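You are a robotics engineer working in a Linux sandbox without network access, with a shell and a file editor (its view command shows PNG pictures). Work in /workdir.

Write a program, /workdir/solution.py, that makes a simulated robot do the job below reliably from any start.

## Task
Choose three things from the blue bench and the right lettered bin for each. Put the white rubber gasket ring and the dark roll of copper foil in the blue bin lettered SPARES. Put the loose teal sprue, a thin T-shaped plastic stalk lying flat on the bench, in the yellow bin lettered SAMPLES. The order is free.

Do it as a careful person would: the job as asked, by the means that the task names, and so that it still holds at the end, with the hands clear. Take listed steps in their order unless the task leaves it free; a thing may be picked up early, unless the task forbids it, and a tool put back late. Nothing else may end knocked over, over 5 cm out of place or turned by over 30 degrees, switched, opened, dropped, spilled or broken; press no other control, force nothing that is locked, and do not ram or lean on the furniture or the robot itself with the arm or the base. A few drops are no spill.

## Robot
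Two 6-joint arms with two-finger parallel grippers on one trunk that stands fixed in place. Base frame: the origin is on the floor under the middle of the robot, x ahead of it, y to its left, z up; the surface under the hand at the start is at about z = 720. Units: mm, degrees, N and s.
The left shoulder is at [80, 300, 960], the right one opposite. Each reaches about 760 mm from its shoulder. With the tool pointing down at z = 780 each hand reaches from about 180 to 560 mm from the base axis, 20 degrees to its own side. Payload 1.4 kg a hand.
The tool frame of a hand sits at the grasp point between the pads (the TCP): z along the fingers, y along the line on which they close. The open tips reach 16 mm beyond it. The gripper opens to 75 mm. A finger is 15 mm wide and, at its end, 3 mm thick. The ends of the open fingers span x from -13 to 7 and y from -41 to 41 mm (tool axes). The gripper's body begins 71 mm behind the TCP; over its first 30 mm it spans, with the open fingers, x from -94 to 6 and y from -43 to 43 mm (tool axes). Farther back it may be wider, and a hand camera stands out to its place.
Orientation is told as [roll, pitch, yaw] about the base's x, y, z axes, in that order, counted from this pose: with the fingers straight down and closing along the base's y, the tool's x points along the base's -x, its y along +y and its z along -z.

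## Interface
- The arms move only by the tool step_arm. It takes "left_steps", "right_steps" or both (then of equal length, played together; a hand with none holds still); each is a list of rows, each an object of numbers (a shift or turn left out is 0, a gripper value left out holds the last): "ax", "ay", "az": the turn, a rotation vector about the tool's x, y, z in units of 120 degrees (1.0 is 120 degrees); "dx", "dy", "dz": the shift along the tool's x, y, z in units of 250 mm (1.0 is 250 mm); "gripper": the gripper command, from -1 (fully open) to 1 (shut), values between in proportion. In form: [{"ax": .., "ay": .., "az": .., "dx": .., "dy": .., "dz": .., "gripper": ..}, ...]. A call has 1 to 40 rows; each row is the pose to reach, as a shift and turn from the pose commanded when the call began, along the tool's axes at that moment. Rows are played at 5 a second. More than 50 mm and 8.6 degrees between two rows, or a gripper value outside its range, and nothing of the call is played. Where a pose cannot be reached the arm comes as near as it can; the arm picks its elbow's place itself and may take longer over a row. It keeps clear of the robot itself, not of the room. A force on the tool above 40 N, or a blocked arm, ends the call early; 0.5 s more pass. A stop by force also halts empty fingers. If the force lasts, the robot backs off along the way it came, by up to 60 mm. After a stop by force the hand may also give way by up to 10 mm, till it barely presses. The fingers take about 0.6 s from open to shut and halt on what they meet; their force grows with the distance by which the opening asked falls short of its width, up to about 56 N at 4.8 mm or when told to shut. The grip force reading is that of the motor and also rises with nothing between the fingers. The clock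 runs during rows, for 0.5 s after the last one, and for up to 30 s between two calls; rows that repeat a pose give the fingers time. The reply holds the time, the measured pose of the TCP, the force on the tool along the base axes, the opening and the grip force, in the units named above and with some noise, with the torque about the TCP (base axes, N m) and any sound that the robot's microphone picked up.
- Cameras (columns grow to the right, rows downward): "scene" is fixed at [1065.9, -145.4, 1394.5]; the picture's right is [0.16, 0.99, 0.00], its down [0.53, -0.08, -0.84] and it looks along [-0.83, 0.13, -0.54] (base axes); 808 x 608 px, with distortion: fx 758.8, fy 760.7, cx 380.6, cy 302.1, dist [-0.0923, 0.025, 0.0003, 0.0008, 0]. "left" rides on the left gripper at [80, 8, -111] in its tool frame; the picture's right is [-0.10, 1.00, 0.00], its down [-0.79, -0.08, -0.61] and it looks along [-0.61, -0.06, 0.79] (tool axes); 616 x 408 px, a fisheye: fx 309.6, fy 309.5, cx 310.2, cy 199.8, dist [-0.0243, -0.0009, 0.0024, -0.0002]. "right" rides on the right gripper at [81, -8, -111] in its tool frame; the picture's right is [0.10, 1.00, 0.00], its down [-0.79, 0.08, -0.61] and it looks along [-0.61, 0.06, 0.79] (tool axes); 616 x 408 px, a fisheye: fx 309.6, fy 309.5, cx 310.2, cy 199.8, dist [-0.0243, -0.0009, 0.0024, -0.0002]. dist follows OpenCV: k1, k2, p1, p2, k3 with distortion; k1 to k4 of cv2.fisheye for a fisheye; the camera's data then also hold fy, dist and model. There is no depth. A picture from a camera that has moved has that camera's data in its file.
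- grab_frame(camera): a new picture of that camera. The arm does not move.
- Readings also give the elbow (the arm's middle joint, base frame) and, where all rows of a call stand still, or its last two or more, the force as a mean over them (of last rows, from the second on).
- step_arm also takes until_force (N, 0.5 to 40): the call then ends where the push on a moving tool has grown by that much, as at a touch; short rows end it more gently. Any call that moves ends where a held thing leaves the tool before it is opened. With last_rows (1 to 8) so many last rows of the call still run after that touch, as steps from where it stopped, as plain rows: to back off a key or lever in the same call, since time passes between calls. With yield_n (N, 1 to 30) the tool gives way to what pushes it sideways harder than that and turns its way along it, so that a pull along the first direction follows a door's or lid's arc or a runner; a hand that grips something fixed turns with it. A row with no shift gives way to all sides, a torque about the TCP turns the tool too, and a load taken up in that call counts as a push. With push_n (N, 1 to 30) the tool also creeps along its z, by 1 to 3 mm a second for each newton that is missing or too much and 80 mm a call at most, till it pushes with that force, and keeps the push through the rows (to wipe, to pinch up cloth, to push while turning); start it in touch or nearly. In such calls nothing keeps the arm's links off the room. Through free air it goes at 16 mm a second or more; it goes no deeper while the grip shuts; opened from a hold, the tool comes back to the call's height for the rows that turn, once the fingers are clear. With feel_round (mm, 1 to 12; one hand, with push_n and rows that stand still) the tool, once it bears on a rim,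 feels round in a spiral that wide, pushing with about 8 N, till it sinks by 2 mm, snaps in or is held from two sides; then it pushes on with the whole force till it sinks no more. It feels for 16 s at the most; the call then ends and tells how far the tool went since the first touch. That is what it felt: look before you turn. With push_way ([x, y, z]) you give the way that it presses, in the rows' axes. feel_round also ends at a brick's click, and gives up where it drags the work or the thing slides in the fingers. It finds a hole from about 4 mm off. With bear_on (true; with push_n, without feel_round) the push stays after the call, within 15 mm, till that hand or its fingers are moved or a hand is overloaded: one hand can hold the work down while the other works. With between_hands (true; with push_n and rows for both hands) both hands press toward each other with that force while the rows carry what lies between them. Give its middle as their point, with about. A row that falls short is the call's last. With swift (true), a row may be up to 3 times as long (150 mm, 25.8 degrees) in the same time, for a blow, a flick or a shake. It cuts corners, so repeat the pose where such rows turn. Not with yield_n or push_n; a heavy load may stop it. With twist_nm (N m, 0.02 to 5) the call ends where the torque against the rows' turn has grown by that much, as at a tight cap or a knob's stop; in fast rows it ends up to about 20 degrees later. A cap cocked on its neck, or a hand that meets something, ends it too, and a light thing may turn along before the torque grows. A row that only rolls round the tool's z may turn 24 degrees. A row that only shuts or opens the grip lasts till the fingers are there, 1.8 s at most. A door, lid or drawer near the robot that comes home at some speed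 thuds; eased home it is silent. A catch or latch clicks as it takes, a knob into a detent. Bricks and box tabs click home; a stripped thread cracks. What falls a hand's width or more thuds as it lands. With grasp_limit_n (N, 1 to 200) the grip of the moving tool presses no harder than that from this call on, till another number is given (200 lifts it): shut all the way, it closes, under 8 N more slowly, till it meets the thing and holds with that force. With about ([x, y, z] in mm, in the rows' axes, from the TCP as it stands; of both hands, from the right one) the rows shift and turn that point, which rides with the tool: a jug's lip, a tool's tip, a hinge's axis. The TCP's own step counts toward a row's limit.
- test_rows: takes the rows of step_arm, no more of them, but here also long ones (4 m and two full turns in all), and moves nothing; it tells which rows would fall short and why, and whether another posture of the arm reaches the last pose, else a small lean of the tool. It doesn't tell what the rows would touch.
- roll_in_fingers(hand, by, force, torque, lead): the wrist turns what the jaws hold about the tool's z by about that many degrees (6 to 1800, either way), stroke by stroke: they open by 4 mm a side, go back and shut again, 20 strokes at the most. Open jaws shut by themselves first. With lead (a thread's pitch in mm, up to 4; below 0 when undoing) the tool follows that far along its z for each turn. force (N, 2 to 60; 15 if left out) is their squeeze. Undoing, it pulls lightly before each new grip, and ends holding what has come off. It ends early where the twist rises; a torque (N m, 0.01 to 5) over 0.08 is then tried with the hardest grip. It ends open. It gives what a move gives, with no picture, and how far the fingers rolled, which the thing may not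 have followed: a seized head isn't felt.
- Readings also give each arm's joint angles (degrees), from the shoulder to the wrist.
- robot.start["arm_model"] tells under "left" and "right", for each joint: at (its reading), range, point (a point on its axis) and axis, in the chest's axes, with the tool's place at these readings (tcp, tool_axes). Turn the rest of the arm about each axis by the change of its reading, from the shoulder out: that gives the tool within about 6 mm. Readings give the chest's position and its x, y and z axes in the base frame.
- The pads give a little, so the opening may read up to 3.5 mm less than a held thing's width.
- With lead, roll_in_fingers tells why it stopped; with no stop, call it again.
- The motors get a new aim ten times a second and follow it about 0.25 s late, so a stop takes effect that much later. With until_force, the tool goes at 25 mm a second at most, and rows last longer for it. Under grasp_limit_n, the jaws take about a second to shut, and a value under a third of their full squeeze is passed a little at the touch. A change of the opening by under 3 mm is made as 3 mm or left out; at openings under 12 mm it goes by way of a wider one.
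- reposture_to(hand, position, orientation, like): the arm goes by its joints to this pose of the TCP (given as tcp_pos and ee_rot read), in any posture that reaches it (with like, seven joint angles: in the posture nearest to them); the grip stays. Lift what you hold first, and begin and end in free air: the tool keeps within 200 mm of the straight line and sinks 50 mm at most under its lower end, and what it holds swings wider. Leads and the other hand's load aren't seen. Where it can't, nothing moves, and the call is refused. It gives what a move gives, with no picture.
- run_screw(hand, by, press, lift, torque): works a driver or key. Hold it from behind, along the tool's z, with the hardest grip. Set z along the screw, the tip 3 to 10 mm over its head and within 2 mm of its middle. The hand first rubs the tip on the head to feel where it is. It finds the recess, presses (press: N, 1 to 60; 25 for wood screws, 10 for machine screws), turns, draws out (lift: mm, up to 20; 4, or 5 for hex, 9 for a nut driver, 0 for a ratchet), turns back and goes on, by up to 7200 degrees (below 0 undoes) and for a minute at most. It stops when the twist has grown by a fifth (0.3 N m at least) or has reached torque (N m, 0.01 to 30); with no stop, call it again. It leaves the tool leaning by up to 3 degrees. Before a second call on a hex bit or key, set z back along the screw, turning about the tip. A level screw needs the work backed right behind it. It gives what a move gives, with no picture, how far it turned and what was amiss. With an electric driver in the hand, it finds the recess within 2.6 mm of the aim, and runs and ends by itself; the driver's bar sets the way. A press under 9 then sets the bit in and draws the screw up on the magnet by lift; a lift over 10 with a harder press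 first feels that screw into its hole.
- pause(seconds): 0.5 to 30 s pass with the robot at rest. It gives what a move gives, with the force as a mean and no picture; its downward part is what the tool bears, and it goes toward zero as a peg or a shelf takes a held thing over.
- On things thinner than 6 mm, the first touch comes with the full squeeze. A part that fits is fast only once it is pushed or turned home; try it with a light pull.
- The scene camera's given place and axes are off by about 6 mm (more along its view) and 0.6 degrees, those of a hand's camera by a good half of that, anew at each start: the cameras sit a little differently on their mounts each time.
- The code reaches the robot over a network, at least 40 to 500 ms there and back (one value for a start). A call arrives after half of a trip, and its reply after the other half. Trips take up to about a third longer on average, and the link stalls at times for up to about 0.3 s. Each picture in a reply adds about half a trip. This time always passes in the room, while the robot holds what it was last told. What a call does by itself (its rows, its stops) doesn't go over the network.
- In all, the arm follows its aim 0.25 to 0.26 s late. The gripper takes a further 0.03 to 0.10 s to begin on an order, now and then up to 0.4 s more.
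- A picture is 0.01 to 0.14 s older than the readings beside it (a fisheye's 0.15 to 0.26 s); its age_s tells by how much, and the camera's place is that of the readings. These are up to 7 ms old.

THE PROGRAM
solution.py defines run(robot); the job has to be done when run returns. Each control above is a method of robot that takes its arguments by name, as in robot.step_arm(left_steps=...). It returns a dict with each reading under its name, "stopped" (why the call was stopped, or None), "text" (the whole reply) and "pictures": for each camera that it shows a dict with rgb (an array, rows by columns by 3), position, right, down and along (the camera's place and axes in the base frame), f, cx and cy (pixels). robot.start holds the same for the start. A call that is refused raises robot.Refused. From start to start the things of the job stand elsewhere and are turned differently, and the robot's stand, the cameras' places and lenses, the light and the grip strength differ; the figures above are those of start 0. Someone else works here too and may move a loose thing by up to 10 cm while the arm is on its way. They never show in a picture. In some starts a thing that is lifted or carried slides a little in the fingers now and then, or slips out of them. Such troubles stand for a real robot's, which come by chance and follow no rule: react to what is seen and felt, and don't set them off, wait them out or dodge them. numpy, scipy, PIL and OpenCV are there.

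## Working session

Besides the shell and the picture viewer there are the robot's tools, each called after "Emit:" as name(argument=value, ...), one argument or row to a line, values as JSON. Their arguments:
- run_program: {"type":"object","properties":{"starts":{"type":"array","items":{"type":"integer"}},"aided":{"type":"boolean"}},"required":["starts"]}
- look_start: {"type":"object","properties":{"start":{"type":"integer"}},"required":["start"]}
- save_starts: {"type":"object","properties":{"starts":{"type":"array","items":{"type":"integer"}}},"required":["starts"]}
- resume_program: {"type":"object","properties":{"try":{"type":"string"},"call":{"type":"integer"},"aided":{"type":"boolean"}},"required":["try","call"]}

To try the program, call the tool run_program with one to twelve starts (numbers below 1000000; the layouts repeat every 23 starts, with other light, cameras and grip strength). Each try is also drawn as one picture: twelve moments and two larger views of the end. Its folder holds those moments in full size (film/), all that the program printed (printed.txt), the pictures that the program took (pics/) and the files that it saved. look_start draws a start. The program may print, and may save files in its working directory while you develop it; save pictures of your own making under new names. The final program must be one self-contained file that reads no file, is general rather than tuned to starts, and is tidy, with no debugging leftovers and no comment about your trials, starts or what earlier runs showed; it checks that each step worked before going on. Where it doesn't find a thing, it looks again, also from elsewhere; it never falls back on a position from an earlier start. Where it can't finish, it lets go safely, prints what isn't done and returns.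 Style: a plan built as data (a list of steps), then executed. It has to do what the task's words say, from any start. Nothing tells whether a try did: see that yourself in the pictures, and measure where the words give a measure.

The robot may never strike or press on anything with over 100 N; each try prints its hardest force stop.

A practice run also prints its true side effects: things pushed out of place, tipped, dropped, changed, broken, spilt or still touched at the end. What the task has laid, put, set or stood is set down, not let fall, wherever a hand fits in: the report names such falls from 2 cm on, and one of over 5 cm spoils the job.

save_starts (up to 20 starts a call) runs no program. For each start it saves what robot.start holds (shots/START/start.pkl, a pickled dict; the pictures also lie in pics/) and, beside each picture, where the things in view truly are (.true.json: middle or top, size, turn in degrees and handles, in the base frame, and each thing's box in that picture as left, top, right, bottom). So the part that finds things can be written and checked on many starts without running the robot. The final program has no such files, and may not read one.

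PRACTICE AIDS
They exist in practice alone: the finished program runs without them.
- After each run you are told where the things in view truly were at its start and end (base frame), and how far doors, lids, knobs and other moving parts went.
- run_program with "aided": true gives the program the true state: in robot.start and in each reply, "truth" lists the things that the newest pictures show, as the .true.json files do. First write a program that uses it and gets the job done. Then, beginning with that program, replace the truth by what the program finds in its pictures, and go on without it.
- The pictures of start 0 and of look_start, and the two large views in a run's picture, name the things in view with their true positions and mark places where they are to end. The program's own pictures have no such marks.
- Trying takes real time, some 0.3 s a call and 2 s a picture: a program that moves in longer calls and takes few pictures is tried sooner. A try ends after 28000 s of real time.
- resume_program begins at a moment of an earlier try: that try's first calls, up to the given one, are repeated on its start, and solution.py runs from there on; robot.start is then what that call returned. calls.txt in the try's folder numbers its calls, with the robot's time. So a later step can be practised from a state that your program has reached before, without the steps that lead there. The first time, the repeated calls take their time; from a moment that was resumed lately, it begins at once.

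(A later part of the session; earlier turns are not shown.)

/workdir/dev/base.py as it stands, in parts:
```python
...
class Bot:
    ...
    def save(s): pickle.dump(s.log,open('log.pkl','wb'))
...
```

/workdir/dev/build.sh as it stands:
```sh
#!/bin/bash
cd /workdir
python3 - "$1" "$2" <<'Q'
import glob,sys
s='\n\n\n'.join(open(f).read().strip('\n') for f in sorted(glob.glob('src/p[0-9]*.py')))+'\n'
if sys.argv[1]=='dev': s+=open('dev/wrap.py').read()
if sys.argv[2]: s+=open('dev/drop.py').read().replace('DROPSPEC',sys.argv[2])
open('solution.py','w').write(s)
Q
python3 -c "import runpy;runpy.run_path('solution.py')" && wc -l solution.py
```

Emit:
run_program(
  starts=[2024,2025,2026,2027,2028,2029,2042,2065],
)

```text
start 2024: the program ran to its end; ended at 256 s after 114 calls; force stops 0; side effects: none; picture: runs/027_start2024/film.png
truly, at the start (base frame, mm): gasket ring middle [355.0, 365.0, 723.0]; spares bin middle [456.0, 198.0, 782.0], turned 90.0 degrees; roll of copper foil middle [488.0, -74.0, 762.0], turned -141.0 degrees; plastic sprue middle [339.0, -67.0, 723.0], turned -90.0 degrees; sample bin middle [412.0, -252.0, 782.0], turned -101.0 degrees; gasket pick middle [607.0, -252.0, 728.0], turned -86.0 degrees; gasket tray middle [665.0, -480.0, 731.0], turned -90.0 degrees; white rag middle [595.0, -38.0, 724.0], its own corners [[608.0, 44.0, 728.0], [652.0, -101.0, 722.0], [568.0, -110.0, 724.0], [533.0, 12.0, 723.0]], 91% lying open; power switch of the foil press middle [784.0, -395.0, 785.0], turned to 90.0 degrees (shut 0.0, open 90.0); heat switch of the foil press middle [784.0, -465.0, 785.0], turned to 90.0 degrees (shut 0.0, open 90.0)
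truly, at the end (base frame, mm): gasket ring middle [412.0, 190.0, 727.0]; spares bin middle [456.0, 198.0, 782.0], turned 90.0 degrees; roll of copper foil middle [499.0, 183.0, 766.0], turned 173.0 degrees; plastic sprue middle [399.0, -249.0, 727.0], turned -101.0 degrees; sample bin middle [412.0, -252.0, 782.0], turned -101.0 degrees; gasket pick middle [607.0, -252.0, 728.0], turned -86.0 degrees
truly, parts that move: power switch of the foil press turns from 0 (shut) to 90 (open) degrees: 90 at the start, 90 to 90 on the way, 90 at the end; heat switch of the foil press turns from 0 (shut) to 90 (open) degrees: 90 at the start, 90 to 90 on the way, 90 at the end; heated die of the foil press slides from 0 (shut) to 56 (open) mm: -0 at the start, -0 to -0 on the way, -0 at the end; dwell switch of the foil press turns from 0 (shut) to 90 (open) degrees: 0 at the start, 0 to 0 on the way, 0 at the end; stamp button of the foil press slides from 0 (shut) to 6 (open) mm: -0 at the start, -0 to -0 on the way, -0 at the end

start 2025: the program ran to its end; ended at 421 s after 179 calls; force stops 0; side effects: none; picture: runs/027_start2025/film.png
truly, at the start (base frame, mm): gasket ring middle [405.0, 315.0, 723.0]; spares bin middle [562.0, 165.0, 782.0], turned 4.0 degrees; roll of copper foil middle [392.0, -37.0, 762.0], turned -170.0 degrees; plastic sprue middle [389.0, -117.0, 723.0], turned -90.0 degrees; sample bin middle [496.0, -355.0, 782.0], turned -165.0 degrees; gasket pick middle [657.0, -302.0, 728.0], turned -86.0 degrees; white rag middle [645.0, -88.0, 724.0], its own corners [[658.0, -6.0, 728.0], [702.0, -151.0, 722.0], [618.0, -160.0, 724.0], [583.0, -38.0, 723.0]], 91% lying open; gasket tray middle [715.0, -530.0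, 731.0], turned -90.0 degrees
truly, at the end (base frame, mm): gasket ring middle [558.0, 112.0, 727.0]; spares bin middle [560.0, 164.0, 782.0], turned 3.0 degrees; roll of copper foil middle [589.0, 193.0, 766.0], turned -168.0 degrees; plastic sprue middle [493.0, -343.0, 727.0], turned -165.0 degrees; sample bin middle [496.0, -355.0, 782.0], turned -165.0 degrees
truly, parts that move: power switch of the foil press turns from 0 (shut) to 90 (open) degrees: 90 at the start, 90 to 90 on the way, 90 at the end; heat switch of the foil press turns from 0 (shut) to 90 (open) degrees: 90 at the start, 90 to 90 on the way, 90 at the end; heated die of the foil press slides from 0 (shut) to 56 (open) mm: -0 at the start, -0 to -0 on the way, -0 at the end; dwell switch of the foil press turns from 0 (shut) to 90 (open) degrees: 0 at the start, 0 to 0 on the way, 0 at the end
Trying again, as the roll of copper foil is not where it was
Trying again, as the left hand was stopped in row 12 (left hand): the held thing left the tool; the commanded pose is now the measured one
Trying again, as the left hand was stopped in row 9 (left hand): the held thing left the tool; the commanded pose is now the measured one
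Trying again, as the left hand was stopped in row 14 (left hand): the held thing left the tool; the commanded pose is now the measured one

start 2026: the program ran to its end; ended at 291 s after 115 calls; force stops 0; side effects: none; picture: runs/027_start2026/film.png
truly, at the start (base frame, mm): gasket ring middle [455.0, 365.0, 723.0]; spares bin middle [498.0, 176.0, 782.0], turned -9.0 degrees; roll of copper foil middle [565.0, -75.0, 762.0], turned -178.0 degrees; plastic sprue middle [439.0, -67.0, 723.0], turned -90.0 degrees; sample bin middle [520.0, -310.0, 782.0], turned -147.0 degrees; gasket pick middle [707.0, -252.0, 728.0], turned -86.0 degrees; white rag middle [695.0, -38.0, 724.0], its own corners [[708.0, 44.0, 728.0], [752.0, -101.0, 722.0], [668.0, -110.0, 724.0], [633.0, 12.0, 723.0]], 91% lying open; gasket tray middle [765.0, -480.0, 731.0], turned -90.0 degrees
truly, at the end (base frame, mm): gasket ring middle [494.0, 226.0, 727.0]; spares bin middle [499.0, 176.0, 782.0], turned -9.0 degrees; roll of copper foil middle [511.0, 134.0, 766.0], turned -156.0 degrees; plastic sprue middle [513.0, -303.0, 727.0], turned -147.0 degrees; sample bin middle [520.0, -310.0, 782.0], turned -147.0 degrees
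truly, parts that move: heated die of the foil press slides from 0 (shut) to 56 (open) mm: -0 at the start, -0 to -0 on the way, -0 at the end; power switch of the foil press turns from 0 (shut) to 90 (open) degrees: 90 at the start, 90 to 90 on the way, 90 at the end; heat switch of the foil press turns from 0 (shut) to 90 (open) degrees: 90 at the start, 90 to 90 on the way, 90 at the end; dwell switch of the foil press turns from 0 (shut) to 90 (open) degrees: 0 at the start, 0 to 0 on the way, 0 at the end

start 2027: the program ran to its end; ended at 244 s after 113 calls; force stops 0; side effects: none; picture: runs/027_start2027/film.png
truly, at the start (base frame, mm): gasket ring middle [405.0, 365.0, 723.0]; spares bin middle [446.0, 198.0, 782.0], turned -165.0 degrees; roll of copper foil middle [537.0, 1.0, 762.0], turned 154.0 degrees; plastic sprue middle [389.0, -67.0, 723.0], turned -90.0 degrees; sample bin middle [470.0, -337.0, 782.0], turned -106.0 degrees; gasket pick middle [657.0, -252.0, 728.0], turned -86.0 degrees; white rag middle [645.0, -38.0, 724.0], its own corners [[658.0, 44.0, 728.0], [702.0, -101.0, 722.0], [618.0, -110.0, 724.0], [583.0, 12.0, 723.0]], 91% lying open; gasket tray middle [715.0, -480.0, 731.0], turned -90.0 degrees
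truly, at the end (base frame, mm): gasket ring middle [412.0, 248.0, 727.0]; spares bin middle [446.0, 198.0, 782.0], turned -165.0 degrees; roll of copper foil middle [466.0, 179.0, 766.0], turned 169.0 degrees; plastic sprue middle [458.0, -333.0, 727.0], turned -107.0 degrees; sample bin middle [470.0, -337.0, 782.0], turned -106.0 degrees
truly, parts that move: power switch of the foil press turns from 0 (shut) to 90 (open) degrees: 90 at the start, 90 to 90 on the way, 90 at the end; heat switch of the foil press turns from 0 (shut) to 90 (open) degrees: 90 at the start, 90 to 90 on the way, 90 at the end; dwell switch of the foil press turns from 0 (shut) to 90 (open) degrees: 0 at the start, 0 to 0 on the way, 0 at the end; heated die of the foil press slides from 0 (shut) to 56 (open) mm: -0 at the start, -0 to -0 on the way, -0 at the end

start 2028: the program ran to its end; ended at 266 s after 112 calls; force stops 0; side effects: none; picture: runs/027_start2028/film.png
truly, at the start (base frame, mm): gasket ring middle [355.0, 365.0, 723.0]; spares bin middle [514.0, 207.0, 782.0], turned -92.0 degrees; roll of copper foil middle [461.0, 0.0, 762.0], turned 105.0 degrees; plastic sprue middle [339.0, -67.0, 723.0], turned -90.0 degrees; sample bin middle [401.0, -240.0, 782.0], turned -148.0 degrees; gasket pick middle [607.0, -252.0, 728.0], turned -86.0 degrees; gasket tray middle [665.0, -480.0, 731.0], turned -90.0 degrees; white rag middle [595.0, -38.0, 724.0], its own corners [[608.0, 44.0, 728.0], [652.0, -101.0, 722.0], [568.0, -110.0, 724.0], [533.0, 12.0, 723.0]], 91% lying open; power switch of the foil press middle [784.0, -395.0, 785.0], turned to 90.0 degrees (shut 0.0, open 90.0); heat switch of the foil press middle [784.0, -465.0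, 785.0], turned to 90.0 degrees (shut 0.0, open 90.0)
truly, at the end (base frame, mm): gasket ring middle [463.0, 220.0, 727.0]; spares bin middle [515.0, 211.0, 782.0], turned -92.0 degrees; roll of copper foil middle [550.0, 187.0, 766.0], turned 44.0 degrees; plastic sprue middle [380.0, -239.0, 727.0], turned -148.0 degrees; sample bin middle [401.0, -240.0, 782.0], turned -148.0 degrees; gasket pick middle [607.0, -252.0, 728.0], turned -86.0 degrees
truly, parts that move: power switch of the foil press turns from 0 (shut) to 90 (open) degrees: 90 at the start, 90 to 90 on the way, 90 at the end; heat switch of the foil press turns from 0 (shut) to 90 (open) degrees: 90 at the start, 90 to 90 on the way, 90 at the end; dwell switch of the foil press turns from 0 (shut) to 90 (open) degrees: 0 at the start, 0 to 0 on the way, 0 at the end; heated die of the foil press slides from 0 (shut) to 56 (open) mm: -0 at the start, -0 to -0 on the way, -0 at the end; stamp button of the foil press slides from 0 (shut) to 6 (open) mm: -0 at the start, -0 to -0 on the way, -0 at the end

start 2029: the program ran to its end; ended at 252 s after 114 calls; force stops 0; side effects: none; picture: runs/027_start2029/film.png
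truly, at the start (base frame, mm): gasket ring middle [405.0, 315.0, 723.0]; spares bin middle [474.0, 152.0, 782.0], turned 62.0 degrees; roll of copper foil middle [535.0, -66.0, 762.0], turned 9.0 degrees; plastic sprue middle [389.0, -117.0, 723.0], turned -90.0 degrees; sample bin middle [479.0, -333.0, 782.0], turned 144.0 degrees; gasket pick middle [657.0, -302.0, 728.0], turned -86.0 degrees; white rag middle [645.0, -88.0, 724.0], its own corners [[658.0, -6.0, 728.0], [702.0, -151.0, 722.0], [618.0, -160.0, 724.0], [583.0, -38.0, 723.0]], 91% lying open; gasket tray middle [715.0, -530.0, 731.0], turned -90.0 degrees
truly, at the end (base frame, mm): gasket ring middle [419.0, 158.0, 727.0]; spares bin middle [474.0, 152.0, 782.0], turned 62.0 degrees; roll of copper foil middle [517.0, 149.0, 766.0], turned 88.0 degrees; plastic sprue middle [465.0, -341.0, 727.0], turned -37.0 degrees; sample bin middle [479.0, -333.0, 782.0], turned 144.0 degrees
truly, parts that move: power switch of the foil press turns from 0 (shut) to 90 (open) degrees: 90 at the start, 90 to 90 on the way, 90 at the end; heat switch of the foil press turns from 0 (shut) to 90 (open) degrees: 90 at the start, 90 to 90 on the way, 90 at the end; heated die of the foil press slides from 0 (shut) to 56 (open) mm: -0 at the start, -0 to -0 on the way, -0 at the end; dwell switch of the foil press turns from 0 (shut) to 90 (open) degrees: 0 at the start, 0 to 0 on the way, 0 at the end

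start 2042: the program ran to its end; ended at 278 s after 111 calls; force stops 0; side effects: none; picture: runs/027_start2042/film.png
truly, at the start (base frame, mm): gasket ring middle [28.0, 545.0, 723.0]; spares bin middle [288.0, 580.0, 782.0], turned 44.0 degrees; roll of copper foil middle [310.0, 327.0, 762.0], turned -59.0 degrees; plastic sprue middle [323.0, 228.0, 723.0], turned -45.0 degrees; sample bin middle [508.0, 105.0, 782.0], turned 48.0 degrees; white rag middle [483.0, 429.0, 724.0], its own corners [[434.0, 497.0, 728.0], [567.0, 425.0, 722.0], [515.0, 359.0, 724.0], [403.0, 421.0, 723.0]], 91% lying open; gasket pick middle [643.0, 286.0, 728.0], turned -41.0 degrees; heated die of the foil press middle [560.0, 684.0, 977.0], slid to -0.0 (shut 0.0, open 56.0)
truly, at the end (base frame, mm): gasket ring middle [322.0, 521.0, 727.0]; spares bin middle [289.0, 580.0, 782.0], turned 45.0 degrees; roll of copper foil middle [281.0, 609.0, 766.0], turned -59.0 degrees; plastic sprue middle [517.0, 84.0, 727.0], turned -131.0 degrees; sample bin middle [508.0, 105.0, 782.0], turned 49.0 degrees; white rag middle [483.0, 429.0, 724.0], its own corners [[434.0, 497.0, 728.0], [567.0, 425.0, 722.0], [515.0, 359.0, 724.0], [403.0, 421.0, 723.0]], 91% lying open; heated die of the foil press middle [560.0, 684.0, 977.0], slid to -0.0 (shut 0.0, open 56.0); gasket pick middle [643.0, 286.0, 728.0], turned -41.0 degrees
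truly, parts that move: heated die of the foil press slides from 0 (shut) to 56 (open) mm: -0 at the start, -0 to -0 on the way, -0 at the end; power switch of the foil press turns from 0 (shut) to 90 (open) degrees: 90 at the start, 90 to 90 on the way, 90 at the end; heat switch of the foil press turns from 0 (shut) to 90 (open) degrees: 90 at the start, 90 to 90 on the way, 90 at the end; left red cupboard door turns from 0 (shut) to 105 (open) degrees: 0 at the start, 0 to 0 on the way, 0 at the end

start 2065: the program ran to its end; ended at 265 s after 110 calls; force stops 0; side effects: none; picture: runs/027_start2065/film.png
truly, at the start (base frame, mm): gasket ring middle [28.0, 545.0, 723.0]; spares bin middle [288.0, 580.0, 782.0], turned 44.0 degrees; roll of copper foil middle [310.0, 327.0, 762.0], turned -59.0 degrees; plastic sprue middle [323.0, 228.0, 723.0], turned -45.0 degrees; sample bin middle [508.0, 105.0, 782.0], turned 48.0 degrees; white rag middle [483.0, 429.0, 724.0], its own corners [[434.0, 497.0, 728.0], [567.0, 425.0, 722.0], [515.0, 359.0, 724.0], [403.0, 421.0, 723.0]], 91% lying open
truly, at the end (base frame, mm): gasket ring middle [322.0, 522.0, 727.0]; spares bin middle [289.0, 580.0, 782.0], turned 45.0 degrees; roll of copper foil middle [282.0, 608.0, 766.0], turned -59.0 degrees; plastic sprue middle [519.0, 82.0, 727.0], turned -131.0 degrees; sample bin middle [508.0, 105.0, 782.0], turned 48.0 degrees; white rag middle [483.0, 429.0, 724.0], its own corners [[434.0, 497.0, 728.0], [567.0, 425.0, 722.0], [515.0, 359.0, 724.0], [403.0, 421.0, 723.0]], 91% lying open; heated die of the foil press middle [560.0, 684.0, 977.0], slid to -0.0 (shut 0.0, open 56.0); gasket pick middle [643.0, 286.0, 728.0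], turned -41.0 degrees
truly, parts that move: heated die of the foil press slides from 0 (shut) to 56 (open) mm: -0 at the start, -0 to -0 on the way, -0 at the end; power switch of the foil press turns from 0 (shut) to 90 (open) degrees: 90 at the start, 90 to 90 on the way, 90 at the end; heat switch of the foil press turns from 0 (shut) to 90 (open) degrees: 90 at the start, 90 to 90 on the way, 90 at the end; left red cupboard door turns from 0 (shut) to 105 (open) degrees: 0 at the start, 0 to 0 on the way, 0 at the end
```

View /workdir/runs/027_start2025/film.png

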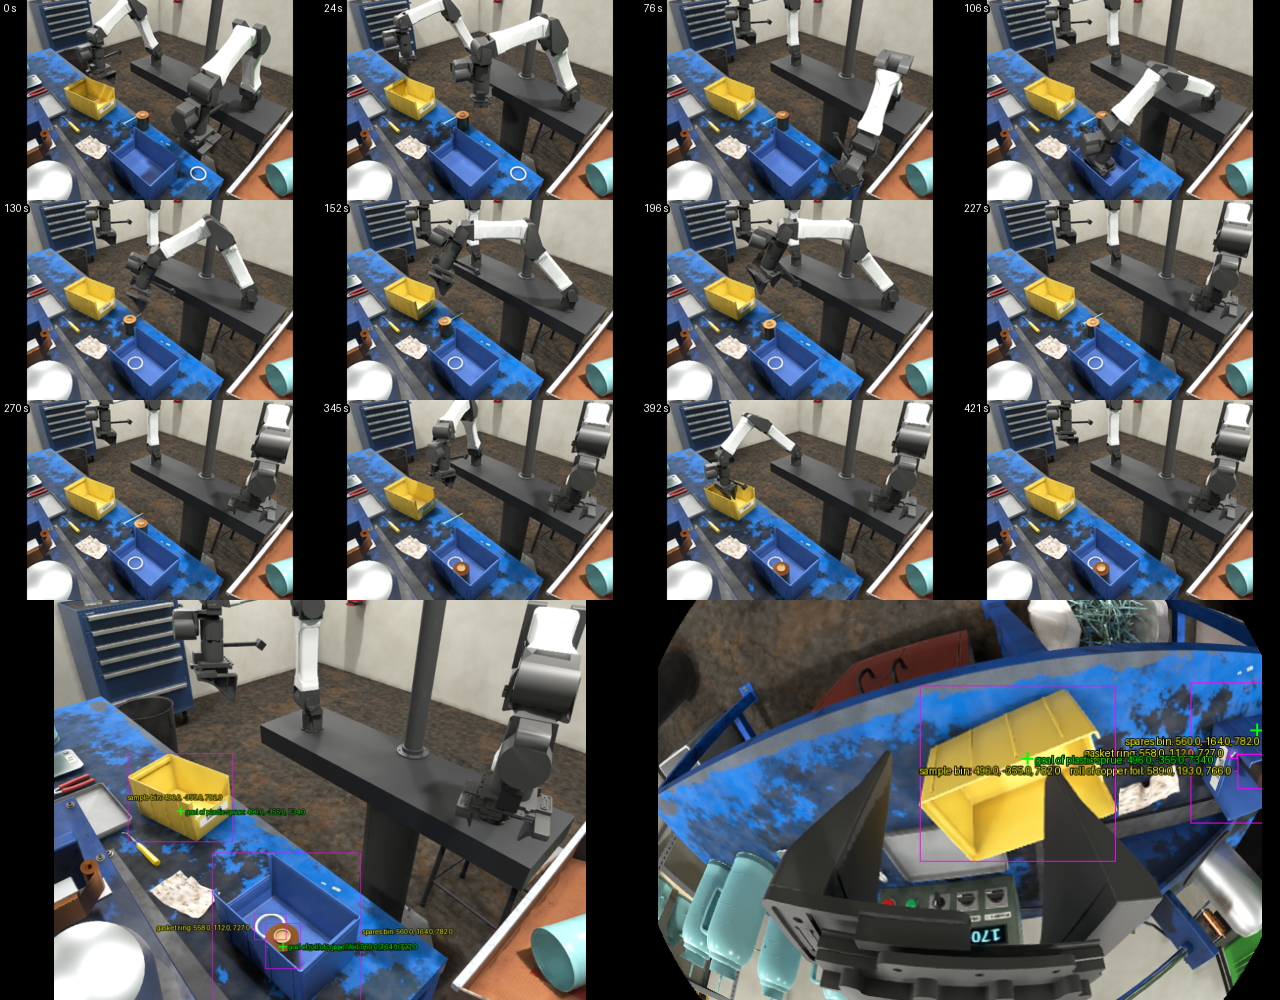

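```bash
cd /workdir; ls runs/027_start2025 runs/027_start2025/film; cat runs/027_start2025/printed.txt; cut -c1-220 runs/027_start2025/calls.txt | sed -n 45,150p
```

```text
runs/027_start2025:
calls.txt
film
film.png
pics
printed.txt
solution.py

runs/027_start2025/film:
00_0s.png
01_24s.png
02_76s.png
03_106s.png
04_130s.png
05_152s.png
06_196s.png
07_227s.png
08_270s.png
09_345s.png
10_392s.png
11_421s.png
Trying again, as the roll of copper foil is not where it was
Trying again, as the left hand was stopped in row 12 (left hand): the held thing left the tool; the commanded pose is now the measured one
Trying again, as the left hand was stopped in row 9 (left hand): the held thing left the tool; the commanded pose is now the measured one
Trying again, as the left hand was stopped in row 14 (left hand): the held thing left the tool; the commanded pose is now the measured one
45 113.0 s step_arm
46 121.8 s step_arm
47 122.0 s grab_frame
48 123.1 s grab_frame
49 125.4 s step_arm
50 127.6 s step_arm
51 129.9 s step_arm
52 130.1 s grab_frame
53 132.8 s step_arm
54 137.0 s step_arm
55 137.2 s grab_frame
56 137.8 s grab_frame
57 139.0 s grab_frame
58 151.1 s step_arm
59 151.3 s grab_frame
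60 152.1 s grab_frame
61 154.7 s step_arm
62 156.9 s step_arm
63 159.2 s step_arm
64 159.4 s grab_frame
65 162.4 s step_arm
66 162.6 s grab_frame
67 164.8 s step_arm
68 166.4 s step_arm
69 169.2 s step_arm
70 172.4 s step_arm
71 174.4 s step_arm
72 175.8 s step_arm
73 180.4 s step_arm
74 180.7 s grab_frame
75 181.2 s grab_frame
76 182.2 s grab_frame
77 195.7 s step_arm
78 195.9 s grab_frame
79 196.7 s grab_frame
80 199.1 s step_arm
81 201.3 s step_arm
82 203.6 s step_arm
83 205.8 s step_arm
84 206.0 s grab_frame
85 208.9 s step_arm
86 209.2 s grab_frame
87 212.0 s step_arm
88 214.8 s step_arm
89 217.9 s step_arm
90 220.4 s step_arm
91 222.4 s step_arm
92 227.2 s step_arm
93 227.3 s grab_frame
94 227.9 s grab_frame
95 229.0 s grab_frame
96 242.2 s step_arm
97 242.4 s grab_frame
98 243.1 s grab_frame
99 245.9 s step_arm
100 247.9 s step_arm
101 250.2 s step_arm
102 250.4 s grab_frame
103 253.3 s step_arm
104 253.6 s grab_frame
105 256.2 s step_arm
106 259.1 s step_arm
107 263.1 s step_arm
108 265.0 s step_arm
109 269.5 s step_arm
110 269.7 s grab_frame
111 270.2 s grab_frame
112 271.2 s grab_frame
113 283.5 s step_arm
114 283.7 s grab_frame
115 284.4 s grab_frame
116 286.8 s step_arm
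117 288.9 s step_arm
118 291.4 s step_arm
119 291.7 s grab_frame
120 294.5 s step_arm
121 294.7 s grab_frame
122 296.9 s step_arm
123 298.6 s step_arm
124 301.4 s step_arm
125 306.3 s step_arm
126 309.8 s step_arm
127 309.9 s grab_frame
128 310.5 s grab_frame
129 312.9 s step_arm
130 315.3 s step_arm
131 317.4 s step_arm
132 319.6 s step_arm
133 322.2 s step_arm
134 324.8 s step_arm
135 327.3 s step_arm
136 329.4 s step_arm
137 332.2 s step_arm
138 332.4 s grab_frame
139 336.1 s step_arm
140 341.0 s step_arm
141 344.4 s step_arm
142 344.6 s grab_frame
143 345.4 s grab_frame
144 347.8 s step_arm
145 349.9 s step_arm
146 352.1 s step_arm
147 354.3 s step_arm
148 354.5 s grab_frame
149 357.0 s step_arm
150 359.5 s step_arm
```

```bash
cd /workdir && grep -n "class Roll" -A75 src/p3_things.py | head -130; ls runs/027_start2025/pics | head -80; cat dev/wrap.py
```

```text
168:class Roll(Thing):
169-    colour, edge, levels, hull = "copper", "log red and blue", (82,), np.r_[circle(30, 0, 16), circle(30, 84, 16)]
170-    round, flat, step, plain, jaws = True, False, 0.5, 0.35, Jaws(FULL_GAP, 0, 45, 50, 66)
171-    grips = [Grip(frame((0, 0, height)) @ leaning(lean) @ frame((3, 0, 0)), lean * 0.15 + cost)
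172-             for lean in (0, 8, 16, 24, 30, 36, 44, 52) for height, cost in ((62, 0), (70, 3))]
173-
174-    def postures(self):
175-        return [self, LyingRoll(self.name)]
176-
177-    def outline(self, u, v):
178-        return np.hypot(u, v) - 30
179-
180-    def probes(self, eye, blur):
181-        inner, outer = (np.r_[circle(29.7 + off, 82), circle(15 + off, 84, 16)] for off in (-1 - blur, 1 + blur))
182-        return inner, outer, outer
183-
184-    def contrast(self, shades):
185-        return np.linalg.norm(shades[:, 0] - shades[:, 1], axis=-1)
186-
187-
188-class LyingRoll(Thing):
189-    """The roll once it has fallen over, with its axis along x. Its flanks mirror the bench and look dark."""
190-
191-    colour, edge, levels, strides = "brown", "paint", (38,), Bin.strides
192-    hull = transform(frame((0, 0, 30), np.pi / 2 * Y), np.r_[circle(30, -40, 16), circle(30, 40, 16)])
193-    flat, jaws = False, Roll.jaws
194-    grips = [Grip(frame((0, 0, 30), heading * Z) @ leaning(lean, tilt) @ frame((3, 0, -4)),
195-                  abs(lean) * 0.15 + abs(tilt) * 0.4)
196-             for heading in (0, np.pi) for lean in (-12, 0, 12, 24, 36, 50) for tilt in (-18, 0, 18)]
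197-
198-    def postures(self):
199-        return [self, Roll(self.name)]
200-
201-    def outline(self, u, v):
202-        return box_distance(u, v, 41, 30)
203-
204-    def probes(self, eye, blur):
205-        inner, outer, _ = probes_beside(silhouette(self.hull, eye), eye, blur)
206-        return inner * [0.85, 0.4, 0.4] + 21 * Z, inner, outer
207-
208-    def contrast(self, shades):
209-        return np.maximum(shades[:, 2] - shades[:, 1], 0)
210-
211-
212-# ---------------------------------------------------------------- finding the things
213-
214-SEARCH_GRID = Grid(3.0)
215-Sighting = namedtuple("Sighting", "score seen seat")  # seen adds up the share of the thing that each view shows
216-UNSEEN = Sighting(0, 0, None)
217-
218-
219-def visible(view, points, blockers):
220-    clear = view.sample(view.free, view.project(points)) > 0
221-    for blocker in blockers:
222-        clear &= ~blocker.hides(points, view.pose[:3, 3])
223-    return clear
224-
225-
226-def rate(thing, views, seat, shifts, blockers, blur=0.0):
227-    """How well the thing's outline shows at seats near one, and how much of it is in view."""
228-    total, weights, seen = np.zeros(len(shifts)), 0.0, 0.0
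229-    for view in views:
230-        size = np.linalg.norm(seat[:3, 3] - view.pose[:3, 3]) / view.focal[0]
231-        probes = np.array(thing.probes(np.linalg.solve(seat, view.pose[:, 3])[:3], blur + size))
232-        clear = visible(view, transform(seat, probes), blockers).all(0)
233-        if clear.any():
234-            pixels = view.project(transform((seat @ shifts)[:, None], probes[:, clear]))
235-            contrast = thing.contrast(view.sample(view.maps[thing.edge], pixels))
236-            values = np.tanh(contrast / thing.step) * view.sample(view.maps[thing.colour], pixels[:, 0])
237-            weight = 1 / (0.6 + size)
238-            total += weight * values.sum(1) / len(clear)
239-            weights += weight * clear.mean()
240-            seen += clear.mean()
241-    return total / max(weights, 1e-6), seen
242-
243-
000_left.json
000_left.png
000_right.json
000_right.png
000_scene.json
000_scene.png
003_left.json
003_left.png
004_right.json
004_right.png
007_left.json
007_left.png
008_right.json
008_right.png
010_left.json
010_left.png
011_right.json
011_right.png
014_left.json
014_left.png
015_right.json
015_right.png
018_left.json
018_left.png
019_right.json
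019_right.png
020_scene.json
020_scene.png
024_left.json
024_left.png
025_scene.json
025_scene.png
031_left.json
031_left.png
035_left.json
035_left.png
040_left.json
040_left.png
041_scene.json
041_scene.png
054_left.json
054_left.png
059_left.json
059_left.png
060_scene.json
060_scene.png
065_left.json
065_left.png
069_scene.json
069_scene.png
070_left.json
070_left.png
071_right.json
071_right.png
074_left.json
074_left.png
075_scene.json
075_scene.png
079_left.json
079_left.png
082_left.json
082_left.png
091_scene.json
091_scene.png
092_left.json
092_left.png
093_right.json
093_right.png
096_left.json
096_left.png
097_scene.json
097_scene.png
102_left.json
102_left.png
105_left.json
105_left.png
113_scene.json
113_scene.png
114_left.json
114_left.png


# ---- development wrapper
import sys as _sys, time as _time, pickle as _pickle, traceback as _tb
_run = run
_log = []
_out = None
np.set_printoptions(precision=1, suppress=True, linewidth=220)
cv2.setNumThreads(0)
def _say(*a): print(*a, file=_out, flush=True)
def _seat(s): return None if s is None else np.r_[s[:3, 3], np.degrees(np.arctan2(s[1, 0], s[0, 0]))]
class _Spy:
    def __init__(s, robot): s._r = robot; s.start = robot.start; s.Refused = robot.Refused; s.truth = {}
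    def __getattr__(s, name):
        def call(**k):
            r = getattr(s._r, name)(**k); _log.append((name, k, r))
            for t in r.get('truth', []):
                o = s.truth.get(t['name'])
                if o and np.linalg.norm(np.subtract(o['centre'], t['centre'])) > (1.1 if 'bin' in t['name'] else 3): _say('      TRUTH', t['name'], t['centre'], t.get('yaw'), t.get('tilt'))
                s.truth[t['name']] = t
            return r
        return call
def _trace(cls, name, after):
    f = getattr(cls, name)
    def g(self, *a, **k):
        r = f(self, *a, **k); after(self, r, *a, **k); return r
    setattr(cls, name, g)
def _play(s, r, paths, gap=None, **o):
    for h, p in paths.items():
        R = s.reading
        _say(f"{len(_log):3d} {R['time_s']:5.1f} {h[0]} n{len(p):2d} at{s.pose(h)[:3,3]} lag{difference(s.commands[h], s.read(h))*[1,1,1,57,57,57]} F{R[h+'_ft_force']} w{R[h+'_gripper_width']} g{R[h+'_grip_force']} {gap if gap is not None else ''} {[k for k in o] or ''} {r or ''}")
_trace(Arms, 'play', _play)
_trace(Arms, 'follow', lambda s, r, h, p, *a, **o: _say(f"        miss {difference(s.pose(h), p[-1])*[1,1,1,57,57,57]}"))
_register = register
def register(view, refs, known, things):
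    m = expected_errors([view.sight], known)[0]; _register(view, refs, known, things)
    tool = view.pose @ np.linalg.inv(view.read) @ view.tool; exp = nudged(view.read, m[:3], m[3:]) @ np.linalg.inv(view.read) @ view.tool
    c = expected_errors([view.sight], known)[1]; d = difference(view.pose, view.read) - m
    _say(f"{len(_log):3d}   view {view.camera} {'ok' if view.matched else 'UNMATCHED'} surprise at tcp {difference(tool, exp)*[1,1,1,57,57,57]} chi {d @ np.linalg.solve(c, d):.0f}")
_refine, _search, _depth = refine, search, [0]
def refine(t, views, seat, b):
    r = _refine(t, views, seat, b)
    if not _depth[0]: _say(f"      refine {t.name} {[v.camera[0] for v in views]} {r.score:.2f}/{r.seen:.2f} {_seat(r.seat)} shift {_seat(r.seat)-_seat(seat)}")
    return r
def search(t, views, *a):
    _depth[0] = 1; r = _search(t, views, *a); _depth[0] = 0
    _say(f"      search {t.name} {len(views)} {r.score:.2f}/{r.seen:.2f} {_seat(r.seat)}"); return r
def _chosen(s, t, thing, c):
    g = thing.grips[t.grip].pose
    _say(f"   PLAN {thing.name} {t.hand} cost {t.cost:.0f} lean {-np.degrees(np.arcsin(g[2,0])):.0f} tilt {np.degrees(np.arcsin(g[2,1])):.0f} from {t.pick.poses[0][:3,3]} to {t.place.poses[0][:3,3]} seat {_seat(t.place.seat)}")
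_trace(Job, 'choose_transfer', _chosen)
def _surveyed(s, r):
    T = s.robot.truth
    for n, k in ((SAMPLES, 'sample bin'), (SPARES, 'spares bin'), (ROLL, ROLL), (RING, RING), (SPRUE, 'plastic sprue')):
        t = s.things[n]
        if k in T and t.seat is not None:
            _say('   SURVEY', n, _seat(t.seat)[:2] - T[k]['centre'][:2], '' if t.round else round((_seat(t.seat)[3] - T[k]['yaw'] - 90 + 180) % 360 - 180, 1))
_trace(Job, 'survey', _surveyed)
def run(robot):
    global _out
    _out = open('out.txt', 'w'); t0 = _time.process_time(); real = _sys.stdout
    class Tee:
        def write(s, x): real.write(x); _out.write(x)
        def flush(s): pass
    _sys.stdout = Tee(); _log.append(('start', None, robot.start))
    try: _run(_Spy(robot))
    except Exception: _tb.print_exc(file=_sys.stdout)
    _say('cpu', _time.process_time() - t0, 'MB', __import__('resource').getrusage(0).ru_maxrss // 1024); _sys.stdout = real
    _pickle.dump(_log, open('log.pkl', 'wb'))
```

```bash
cd /workdir && cp solution.py dev/clean_c9b122c3.py && dev/build.sh dev
```

```text
1558 solution.py
```

Emit:
run_program(
  starts=[2025],
  aided=true,
)

```text
start 2025: the program ran to its end; ended at 259 s after 112 calls; force stops 0; side effects: none; picture: runs/028_start2025/film.png
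truly, at the start (base frame, mm): gasket ring middle [405.0, 315.0, 723.0]; spares bin middle [562.0, 165.0, 782.0], turned 4.0 degrees; roll of copper foil middle [392.0, -37.0, 762.0], turned -170.0 degrees; plastic sprue middle [389.0, -117.0, 723.0], turned -90.0 degrees; sample bin middle [496.0, -355.0, 782.0], turned -165.0 degrees; gasket pick middle [657.0, -302.0, 728.0], turned -86.0 degrees; white rag middle [645.0, -88.0, 724.0], its own corners [[658.0, -6.0, 728.0], [702.0, -151.0, 722.0], [618.0, -160.0, 724.0], [583.0, -38.0, 723.0]], 91% lying open; gasket tray middle [715.0, -530.0, 731.0], turned -90.0 degrees
truly, at the end (base frame, mm): gasket ring middle [560.0, 114.0, 727.0]; spares bin middle [562.0, 165.0, 782.0], turned 4.0 degrees; roll of copper foil middle [574.0, 193.0, 766.0], turned -121.0 degrees; plastic sprue middle [494.0, -341.0, 727.0], turned -165.0 degrees; sample bin middle [496.0, -355.0, 782.0], turned -165.0 degrees
truly, parts that move: power switch of the foil press turns from 0 (shut) to 90 (open) degrees: 90 at the start, 90 to 90 on the way, 90 at the end; heat switch of the foil press turns from 0 (shut) to 90 (open) degrees: 90 at the start, 90 to 90 on the way, 90 at the end; heated die of the foil press slides from 0 (shut) to 56 (open) mm: -0 at the start, -0 to -0 on the way, -0 at the end; dwell switch of the foil press turns from 0 (shut) to 90 (open) degrees: 0 at the start, 0 to 0 on the way, 0 at the end
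```

```bash
cd /workdir && cat > solution.py <<'E'
def run(robot):
    print(robot.start["text"][:1500])
    for c in ("left", "scene"):
        robot.grab_frame(camera=c)
E
grep -n "roll\|PLAN" -i runs/028_start2025/out.txt | head -30; sed -n '/PLAN roll/,/PLAN sprue/p' runs/028_start2025/out.txt | cut -c1-200 | grep -v "refine\|search\|miss"
```

```text
25:      search roll of copper foil 11 0.71/6.81 [395.1 -38.1 720.    0. ]
30:   SURVEY roll of copper foil [ 3.1 -1.1] 
33:   PLAN gasket ring left cost 37 lean -10 tilt -12 from [434.3 306.8 737.6] to [584.1 113.3 741.6] seat [557.9 111.3 724.   93.7]
39:      refine roll of copper foil ['l', 's'] 0.83/1.00 [396.2 -36.1 720.    0. ] shift [1.2 2.  0.  0. ]
89:   PLAN roll of copper foil left cost 18 lean 24 tilt 0 from [393.1 -36.2 780.8] to [570.  192.2 784.8] seat [572.7 192.4 724.    3.7]
94:      refine roll of copper foil ['l'] 0.96/0.79 [394.9 -37.4 720.    0. ] shift [-0.2  0.7  0.   0. ]
102:      refine roll of copper foil ['l'] 0.92/1.00 [394.1 -36.7 720.    0. ] shift [-0.8  0.8  0.   0. ]
106:      refine roll of copper foil ['l'] 0.87/0.98 [392.8 -35.1 720.    0. ] shift [-1.3  1.5  0.   0. ]
112:      TRUTH roll of copper foil [391.0, -34.0, 938.0] -170.0 2
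115:      TRUTH roll of copper foil [571.0, 195.0, 958.0] -122.0 2
120:      TRUTH roll of copper foil [570.0, 194.0, 924.0] -121.0 0
123:      TRUTH roll of copper foil [571.0, 194.0, 884.0] -121.0 1
126:      TRUTH roll of copper foil [572.0, 193.0, 850.0] -121.0 1
129:      TRUTH roll of copper foil [573.0, 193.0, 814.0] -121.0 1
132:      TRUTH roll of copper foil [573.0, 193.0, 786.0] -121.0 1
134:      TRUTH roll of copper foil [573.0, 193.0, 766.0] -121.0 1
141:      refine roll of copper foil ['l'] 0.84/1.00 [573.8 191.9 724.    3.7] shift [ 1.1 -0.5  0.   0. ]
144:   PLAN sprue right cost 9 lean 10 tilt 0 from [ 403.1 -118.7  736.5] to [ 498.5 -355.2  740.5] seat [ 495.9 -345.8  724.   -74.8]
150:      refine roll of copper foil ['r', 's'] 0.62/2.00 [577.6 192.3 724.    3.7] shift [3.8 0.4 0.  0. ]
206:      refine roll of copper foil ['l', 's'] 0.81/2.00 [576.  191.4 724.    3.7] shift [ 2.2 -0.5  0.   0. ]
   PLAN roll of copper foil left cost 18 lean 24 tilt 0 from [393.1 -36.2 780.8] to [570.  192.2 784.8] seat [572.7 192.4 724.    3.7]
 47 119.4 l n24 at[394.7 -35.2 960.8] lag[-1.6 -1.   9.9 -0.6 -0.8 -0.4] F[1.3, -1.5, 0.7] w74.9 g0.1 75.0  
 48   view left ok surprise at tcp [ 2.3  3.  -1.4  0.7 -0.4  0.3] chi 8
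 50 122.6 l n 3 at[392.4 -33.8 936.8] lag[-2.  -1.8  9.9 -1.  -0.4 -0.2] F[4.9, -3.8, 1.5] w74.9 g0.0   
 51 124.8 l n 6 at[392.3 -35.5 905.8] lag[-1.4 -1.8  5.  -0.7  0.3 -0.1] F[2.9, -2.1, 1.0] w74.9 g0.0   
 52 127.3 l n 7 at[393.4 -37.6 867.8] lag[-1.8  0.2 -1.9  0.1  0.9  0.1] F[-1.0, 1.0, 1.0] w74.9 g0.0   
 53   view left ok surprise at tcp [ 1.8  1.2 -0.4  0.4 -0.5 -0. ] chi 6
 54 130.4 l n 7 at[391.7 -34.5 819.2] lag[-1.4  0.  -0.4  0.   0.7  0.2] F[-0.6, -0.7, 1.9] w74.9 g0.1   
 55   view left ok surprise at tcp [ 0.8  0.3  0.1  0.1 -0.2 -0. ] chi 1
 56 132.8 l n 3 at[391.3 -33.9 801. ] lag[-1.8  0.7 -0.6 -0.   0.6  0.3] F[0.1, 1.0, 1.7] w74.9 g0.0   
 57 134.5 l n 3 at[391.2 -34.  780.6] lag[-2.1  1.5 -0.4  0.1  0.5  0.2] F[0.5, 0.2, 2.3] w74.9 g0.0   
 58 137.5 l n 7 at[390.9 -34.1 779.9] lag[-1.8  1.6  0.3  0.2  0.4  0.3] F[-1.2, 0.6, 2.7] w59.5 g44.7 0 ['grasp_limit_n'] 
      TRUTH roll of copper foil [391.0, -34.0, 938.0] -170.0 2
 59 142.3 l n19 at[390.1 -31.6 956.7] lag[ 3.  -4.  21.1 -2.  -1.8  0.1] F[-0.9, 1.0, -4.5] w59.5 g44.0   
      TRUTH roll of copper foil [571.0, 195.0, 958.0] -122.0 2
 60 145.7 l n12 at[567.9 193.  974.6] lag[ 2.1 -0.8 11.3 -0.7 -1.4  0.5] F[-7.5, 2.4, -5.3] w59.3 g44.6   
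 61   view left ok surprise at tcp [-0.5  0.1 -0.5 -0.   0.1  0. ] chi 0
      TRUTH roll of copper foil [570.0, 194.0, 924.0] -121.0 0
 63 148.9 l n 5 at[567.8 193.  940.6] lag[ 3.1 -1.2 11.3 -0.8 -1.5  0.3] F[5.7, -1.3, 0.9] w59.3 g44.4   
      TRUTH roll of copper foil [571.0, 194.0, 884.0] -121.0 1
 64 151.1 l n 6 at[568.6 192.6 901.6] lag[ 4.5 -1.6 14.3 -1.  -2.2  0.1] F[4.5, -1.5, -1.3] w59.3 g44.8   
      TRUTH roll of copper foil [572.0, 193.0, 850.0] -121.0 1
 65 153.3 l n 6 at[570.  192.1 867.3] lag[ 4.4 -1.4 11.6 -0.9 -2.  -0.2] F[3.1, -0.1, -0.3] w59.3 g43.7   
      TRUTH roll of copper foil [573.0, 193.0, 814.0] -121.0 1
 66 155.5 l n 6 at[569.9 192.  830.6] lag[ 4.6 -1.1  5.7 -0.7 -1.1 -0. ] F[0.1, -0.7, -0.6] w59.3 g44.1   
      TRUTH roll of copper foil [573.0, 193.0, 786.0] -121.0 1
 67 158.2 l n 8 at[570.2 191.7 803. ] lag[ 4.6 -1.1  5.7 -0.7 -1.1 -0. ] F[6.0, -1.5, -1.6] w59.3 g44.5  ['push_n', 'push_way'] 
      TRUTH roll of copper foil [573.0, 193.0, 766.0] -121.0 1
 68 160.8 l n 8 at[570.4 191.1 782.8] lag[ 4.6 -1.1  5.7 -0.7 -1.1 -0. ] F[-2.6, 0.7, 2.7] w59.3 g44.0  ['push_n', 'push_way'] 
 69 163.3 l n 8 at[570.5 191.  782.7] lag[ 4.6 -1.1  5.7 -0.7 -1.1 -0. ] F[-0.9, 0.6, 4.1] w59.3 g44.3  ['push_n', 'push_way'] 
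 70 165.4 l n 3 at[570.2 191.1 783.1] lag[ 4.9 -1.1  5.3 -0.7 -1.2 -0. ] F[0.1, 0.0, 0.9] w74.9 g0.1 75.0 ['grasp_limit_n'] 
 71 168.5 l n10 at[579.  189.2 863.3] lag[ 1.3  0.6 23.7 -0.6 -1.1  0.1] F[0.8, 0.5, -1.8] w74.9 g0.1   
 72   view left UNMATCHED surprise at tcp [0. 0. 0. 0. 0. 0.] chi 0
 73 172.6 l n10 at[572.6 190.4 968.2] lag[-1.3  2.4 20.2 -0.4 -1.   0.1] F[-1.7, 0.7, -2.9] w74.9 g0.1   
   PLAN sprue right cost 9 lean 10 tilt 0 from [ 403.1 -118.7  736.5] to [ 498.5 -355.2  740.5] seat [ 495.9 -345.8  724.   -74.8]
```

Emit:
resume_program(
  try="027_start2025",
  call=69,
  aided=true,
)

```text
start 2025: the program ran to its end; ended at 170 s after 2 calls; force stops 0; side effects: foil roll is still touched; picture: runs/029_start2025/film.png
truly, at the start (base frame, mm): gasket ring middle [405.0, 315.0, 723.0]; spares bin middle [562.0, 165.0, 782.0], turned 4.0 degrees; roll of copper foil middle [392.0, -37.0, 762.0], turned -170.0 degrees; plastic sprue middle [389.0, -117.0, 723.0], turned -90.0 degrees; sample bin middle [496.0, -355.0, 782.0], turned -165.0 degrees; gasket pick middle [657.0, -302.0, 728.0], turned -86.0 degrees; white rag middle [645.0, -88.0, 724.0], its own corners [[658.0, -6.0, 728.0], [702.0, -151.0, 722.0], [618.0, -160.0, 724.0], [583.0, -38.0, 723.0]], 91% lying open; gasket tray middle [715.0, -530.0, 731.0], turned -90.0 degrees
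truly, at the end (base frame, mm): gasket ring middle [558.0, 112.0, 727.0]; spares bin middle [560.0, 164.0, 782.0], turned 3.0 degrees; roll of copper foil middle [479.0, -57.0, 762.0], turned -165.0 degrees; plastic sprue middle [389.0, -117.0, 723.0], turned -90.0 degrees; sample bin middle [496.0, -355.0, 782.0], turned -165.0 degrees; white rag middle [645.0, -88.0, 724.0], its own corners [[658.0, -6.0, 728.0], [702.0, -151.0, 722.0], [618.0, -160.0, 724.0], [583.0, -38.0, 723.0]], 91% lying open; gasket pick middle [657.0, -302.0, 728.0], turned -86.0 degrees
truly, parts that move: power switch of the foil press turns from 0 (shut) to 90 (open) degrees: 90 at the start, 90 to 90 on the way, 90 at the end; heat switch of the foil press turns from 0 (shut) to 90 (open) degrees: 90 at the start, 90 to 90 on the way, 90 at the end; heated die of the foil press slides from 0 (shut) to 56 (open) mm: -0 at the start, -0 to -0 on the way, -0 at the end
time_s: 169.2
left_tcp_pos: [472.8, -51.5, 780.1]
left_ee_rot: [-1.8, -23.0, -30.4]
left_ft_force: [0.7, -0.2, 1.8]
left_mean force: [0.45, -0.41, 1.51]
left_wrist_torque: [0.03, 0.01, -0.01]
left_gripper_width: 58.8
left_grip_force: 46.1
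left_joint angles: [40.3, 59.5, 0.0, 61.6, 35.9, 92.1, 9.2]
left_elbow: [249.1, 140.0, 1094.1]
right_tcp_pos: [291.6, -385.4, 1016.1]
right_ee_rot: [-1.1, -3.0, -25.2]
right_ft_force: [0.8, 0.5, 1.6]
right_mean force: [0.49, -0.13, 0.21]
right_wrist_torque: [-0.02, 0.0, 0.0]
right_gripper_width: 0.0
right_grip_force: 39.2
right_joint angles: [-20.2, 1.9, 0.0, 94.0, 81.2, 91.4, 5.0]
right_elbow: [87.1, -309.9, 1223.9]
left joints allow a turn about the tool's z of: [130.0, -110.0]
chest position: [-0.0, -0.0, 960.0]
chest axes: [[1.0, 0.0, 0.0], [0.0, 1.0, 0.0], [0.0, 0.0, 1.0]]
```

Emit:
resume_program(
  try="027_start2025",
  call=70,
  aided=true,
)

```text
start 2025: the program ran to its end; ended at 175 s after 2 calls; force stops 0; side effects: foil roll is still touched; picture: runs/030_start2025/film.png
truly, at the start (base frame, mm): gasket ring middle [405.0, 315.0, 723.0]; spares bin middle [562.0, 165.0, 782.0], turned 4.0 degrees; roll of copper foil middle [392.0, -37.0, 762.0], turned -170.0 degrees; plastic sprue middle [389.0, -117.0, 723.0], turned -90.0 degrees; sample bin middle [496.0, -355.0, 782.0], turned -165.0 degrees; gasket pick middle [657.0, -302.0, 728.0], turned -86.0 degrees; white rag middle [645.0, -88.0, 724.0], its own corners [[658.0, -6.0, 728.0], [702.0, -151.0, 722.0], [618.0, -160.0, 724.0], [583.0, -38.0, 723.0]], 91% lying open; gasket tray middle [715.0, -530.0, 731.0], turned -90.0 degrees
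truly, at the end (base frame, mm): gasket ring middle [558.0, 112.0, 727.0]; spares bin middle [560.0, 164.0, 782.0], turned 3.0 degrees; roll of copper foil middle [483.0, -60.0, 949.0], turned -165.0 degrees; plastic sprue middle [389.0, -117.0, 723.0], turned -90.0 degrees; sample bin middle [496.0, -355.0, 782.0], turned -165.0 degrees; white rag middle [645.0, -88.0, 724.0], its own corners [[658.0, -6.0, 728.0], [702.0, -151.0, 722.0], [618.0, -160.0, 724.0], [583.0, -38.0, 723.0]], 91% lying open; gasket pick middle [657.0, -302.0, 728.0], turned -86.0 degrees; heated die of the foil press middle [880.0, 38.0, 977.0], slid to -0.0 (shut 0.0, open 56.0)
truly, parts that move: heated die of the foil press slides from 0 (shut) to 56 (open) mm: -0 at the start, -0 to -0 on the way, -0 at the end
time_s: 174.3
left_tcp_pos: [474.5, -52.0, 970.1]
left_ee_rot: [-3.4, -31.2, -29.6]
left_ft_force: [-0.8, 1.6, -4.8]
left_wrist_torque: [-0.06, 0.04, -0.03]
left_gripper_width: 58.8
left_grip_force: 46.4
left_joint angles: [40.3, 46.1, 0.0, 45.1, 57.6, 92.1, 9.1]
left_elbow: [220.1, 164.0, 1142.9]
right_tcp_pos: [291.7, -385.4, 1016.1]
right_ee_rot: [-1.1, -3.0, -25.2]
right_ft_force: [0.4, -0.5, 0.2]
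right_wrist_torque: [0.02, 0.03, 0.08]
right_gripper_width: 0.0
right_grip_force: 39.5
right_joint angles: [-20.2, 1.9, 0.0, 94.0, 81.2, 91.4, 5.0]
right_elbow: [87.0, -310.0, 1223.9]
left joints allow a turn about the tool's z of: [130.0, -110.0]
chest position: [-0.0, -0.0, 960.0]
chest axes: [[1.0, 0.0, 0.0], [0.0, 1.0, 0.0], [0.0, 0.0, 1.0]]
```

```bash
cd /workdir && ls runs/029_start2025/pics runs/030_start2025/pics && python3 -c "
from PIL import Image
import glob
fs=sorted(glob.glob('runs/029_start2025/pics/*left.png'))[-1:]+sorted(glob.glob('runs/030_start2025/pics/*left.png'))[-1:]
im=Image.new('RGB',(616*2,408))
for i,f in enumerate(fs): im.paste(Image.open(f),(616*i,0))
im.save('view/a.png')"
```

```text
runs/029_start2025/pics:
089_left.json
089_left.png
090_scene.json
090_scene.png

runs/030_start2025/pics:
090_left.json
090_left.png
091_scene.json
091_scene.png
```

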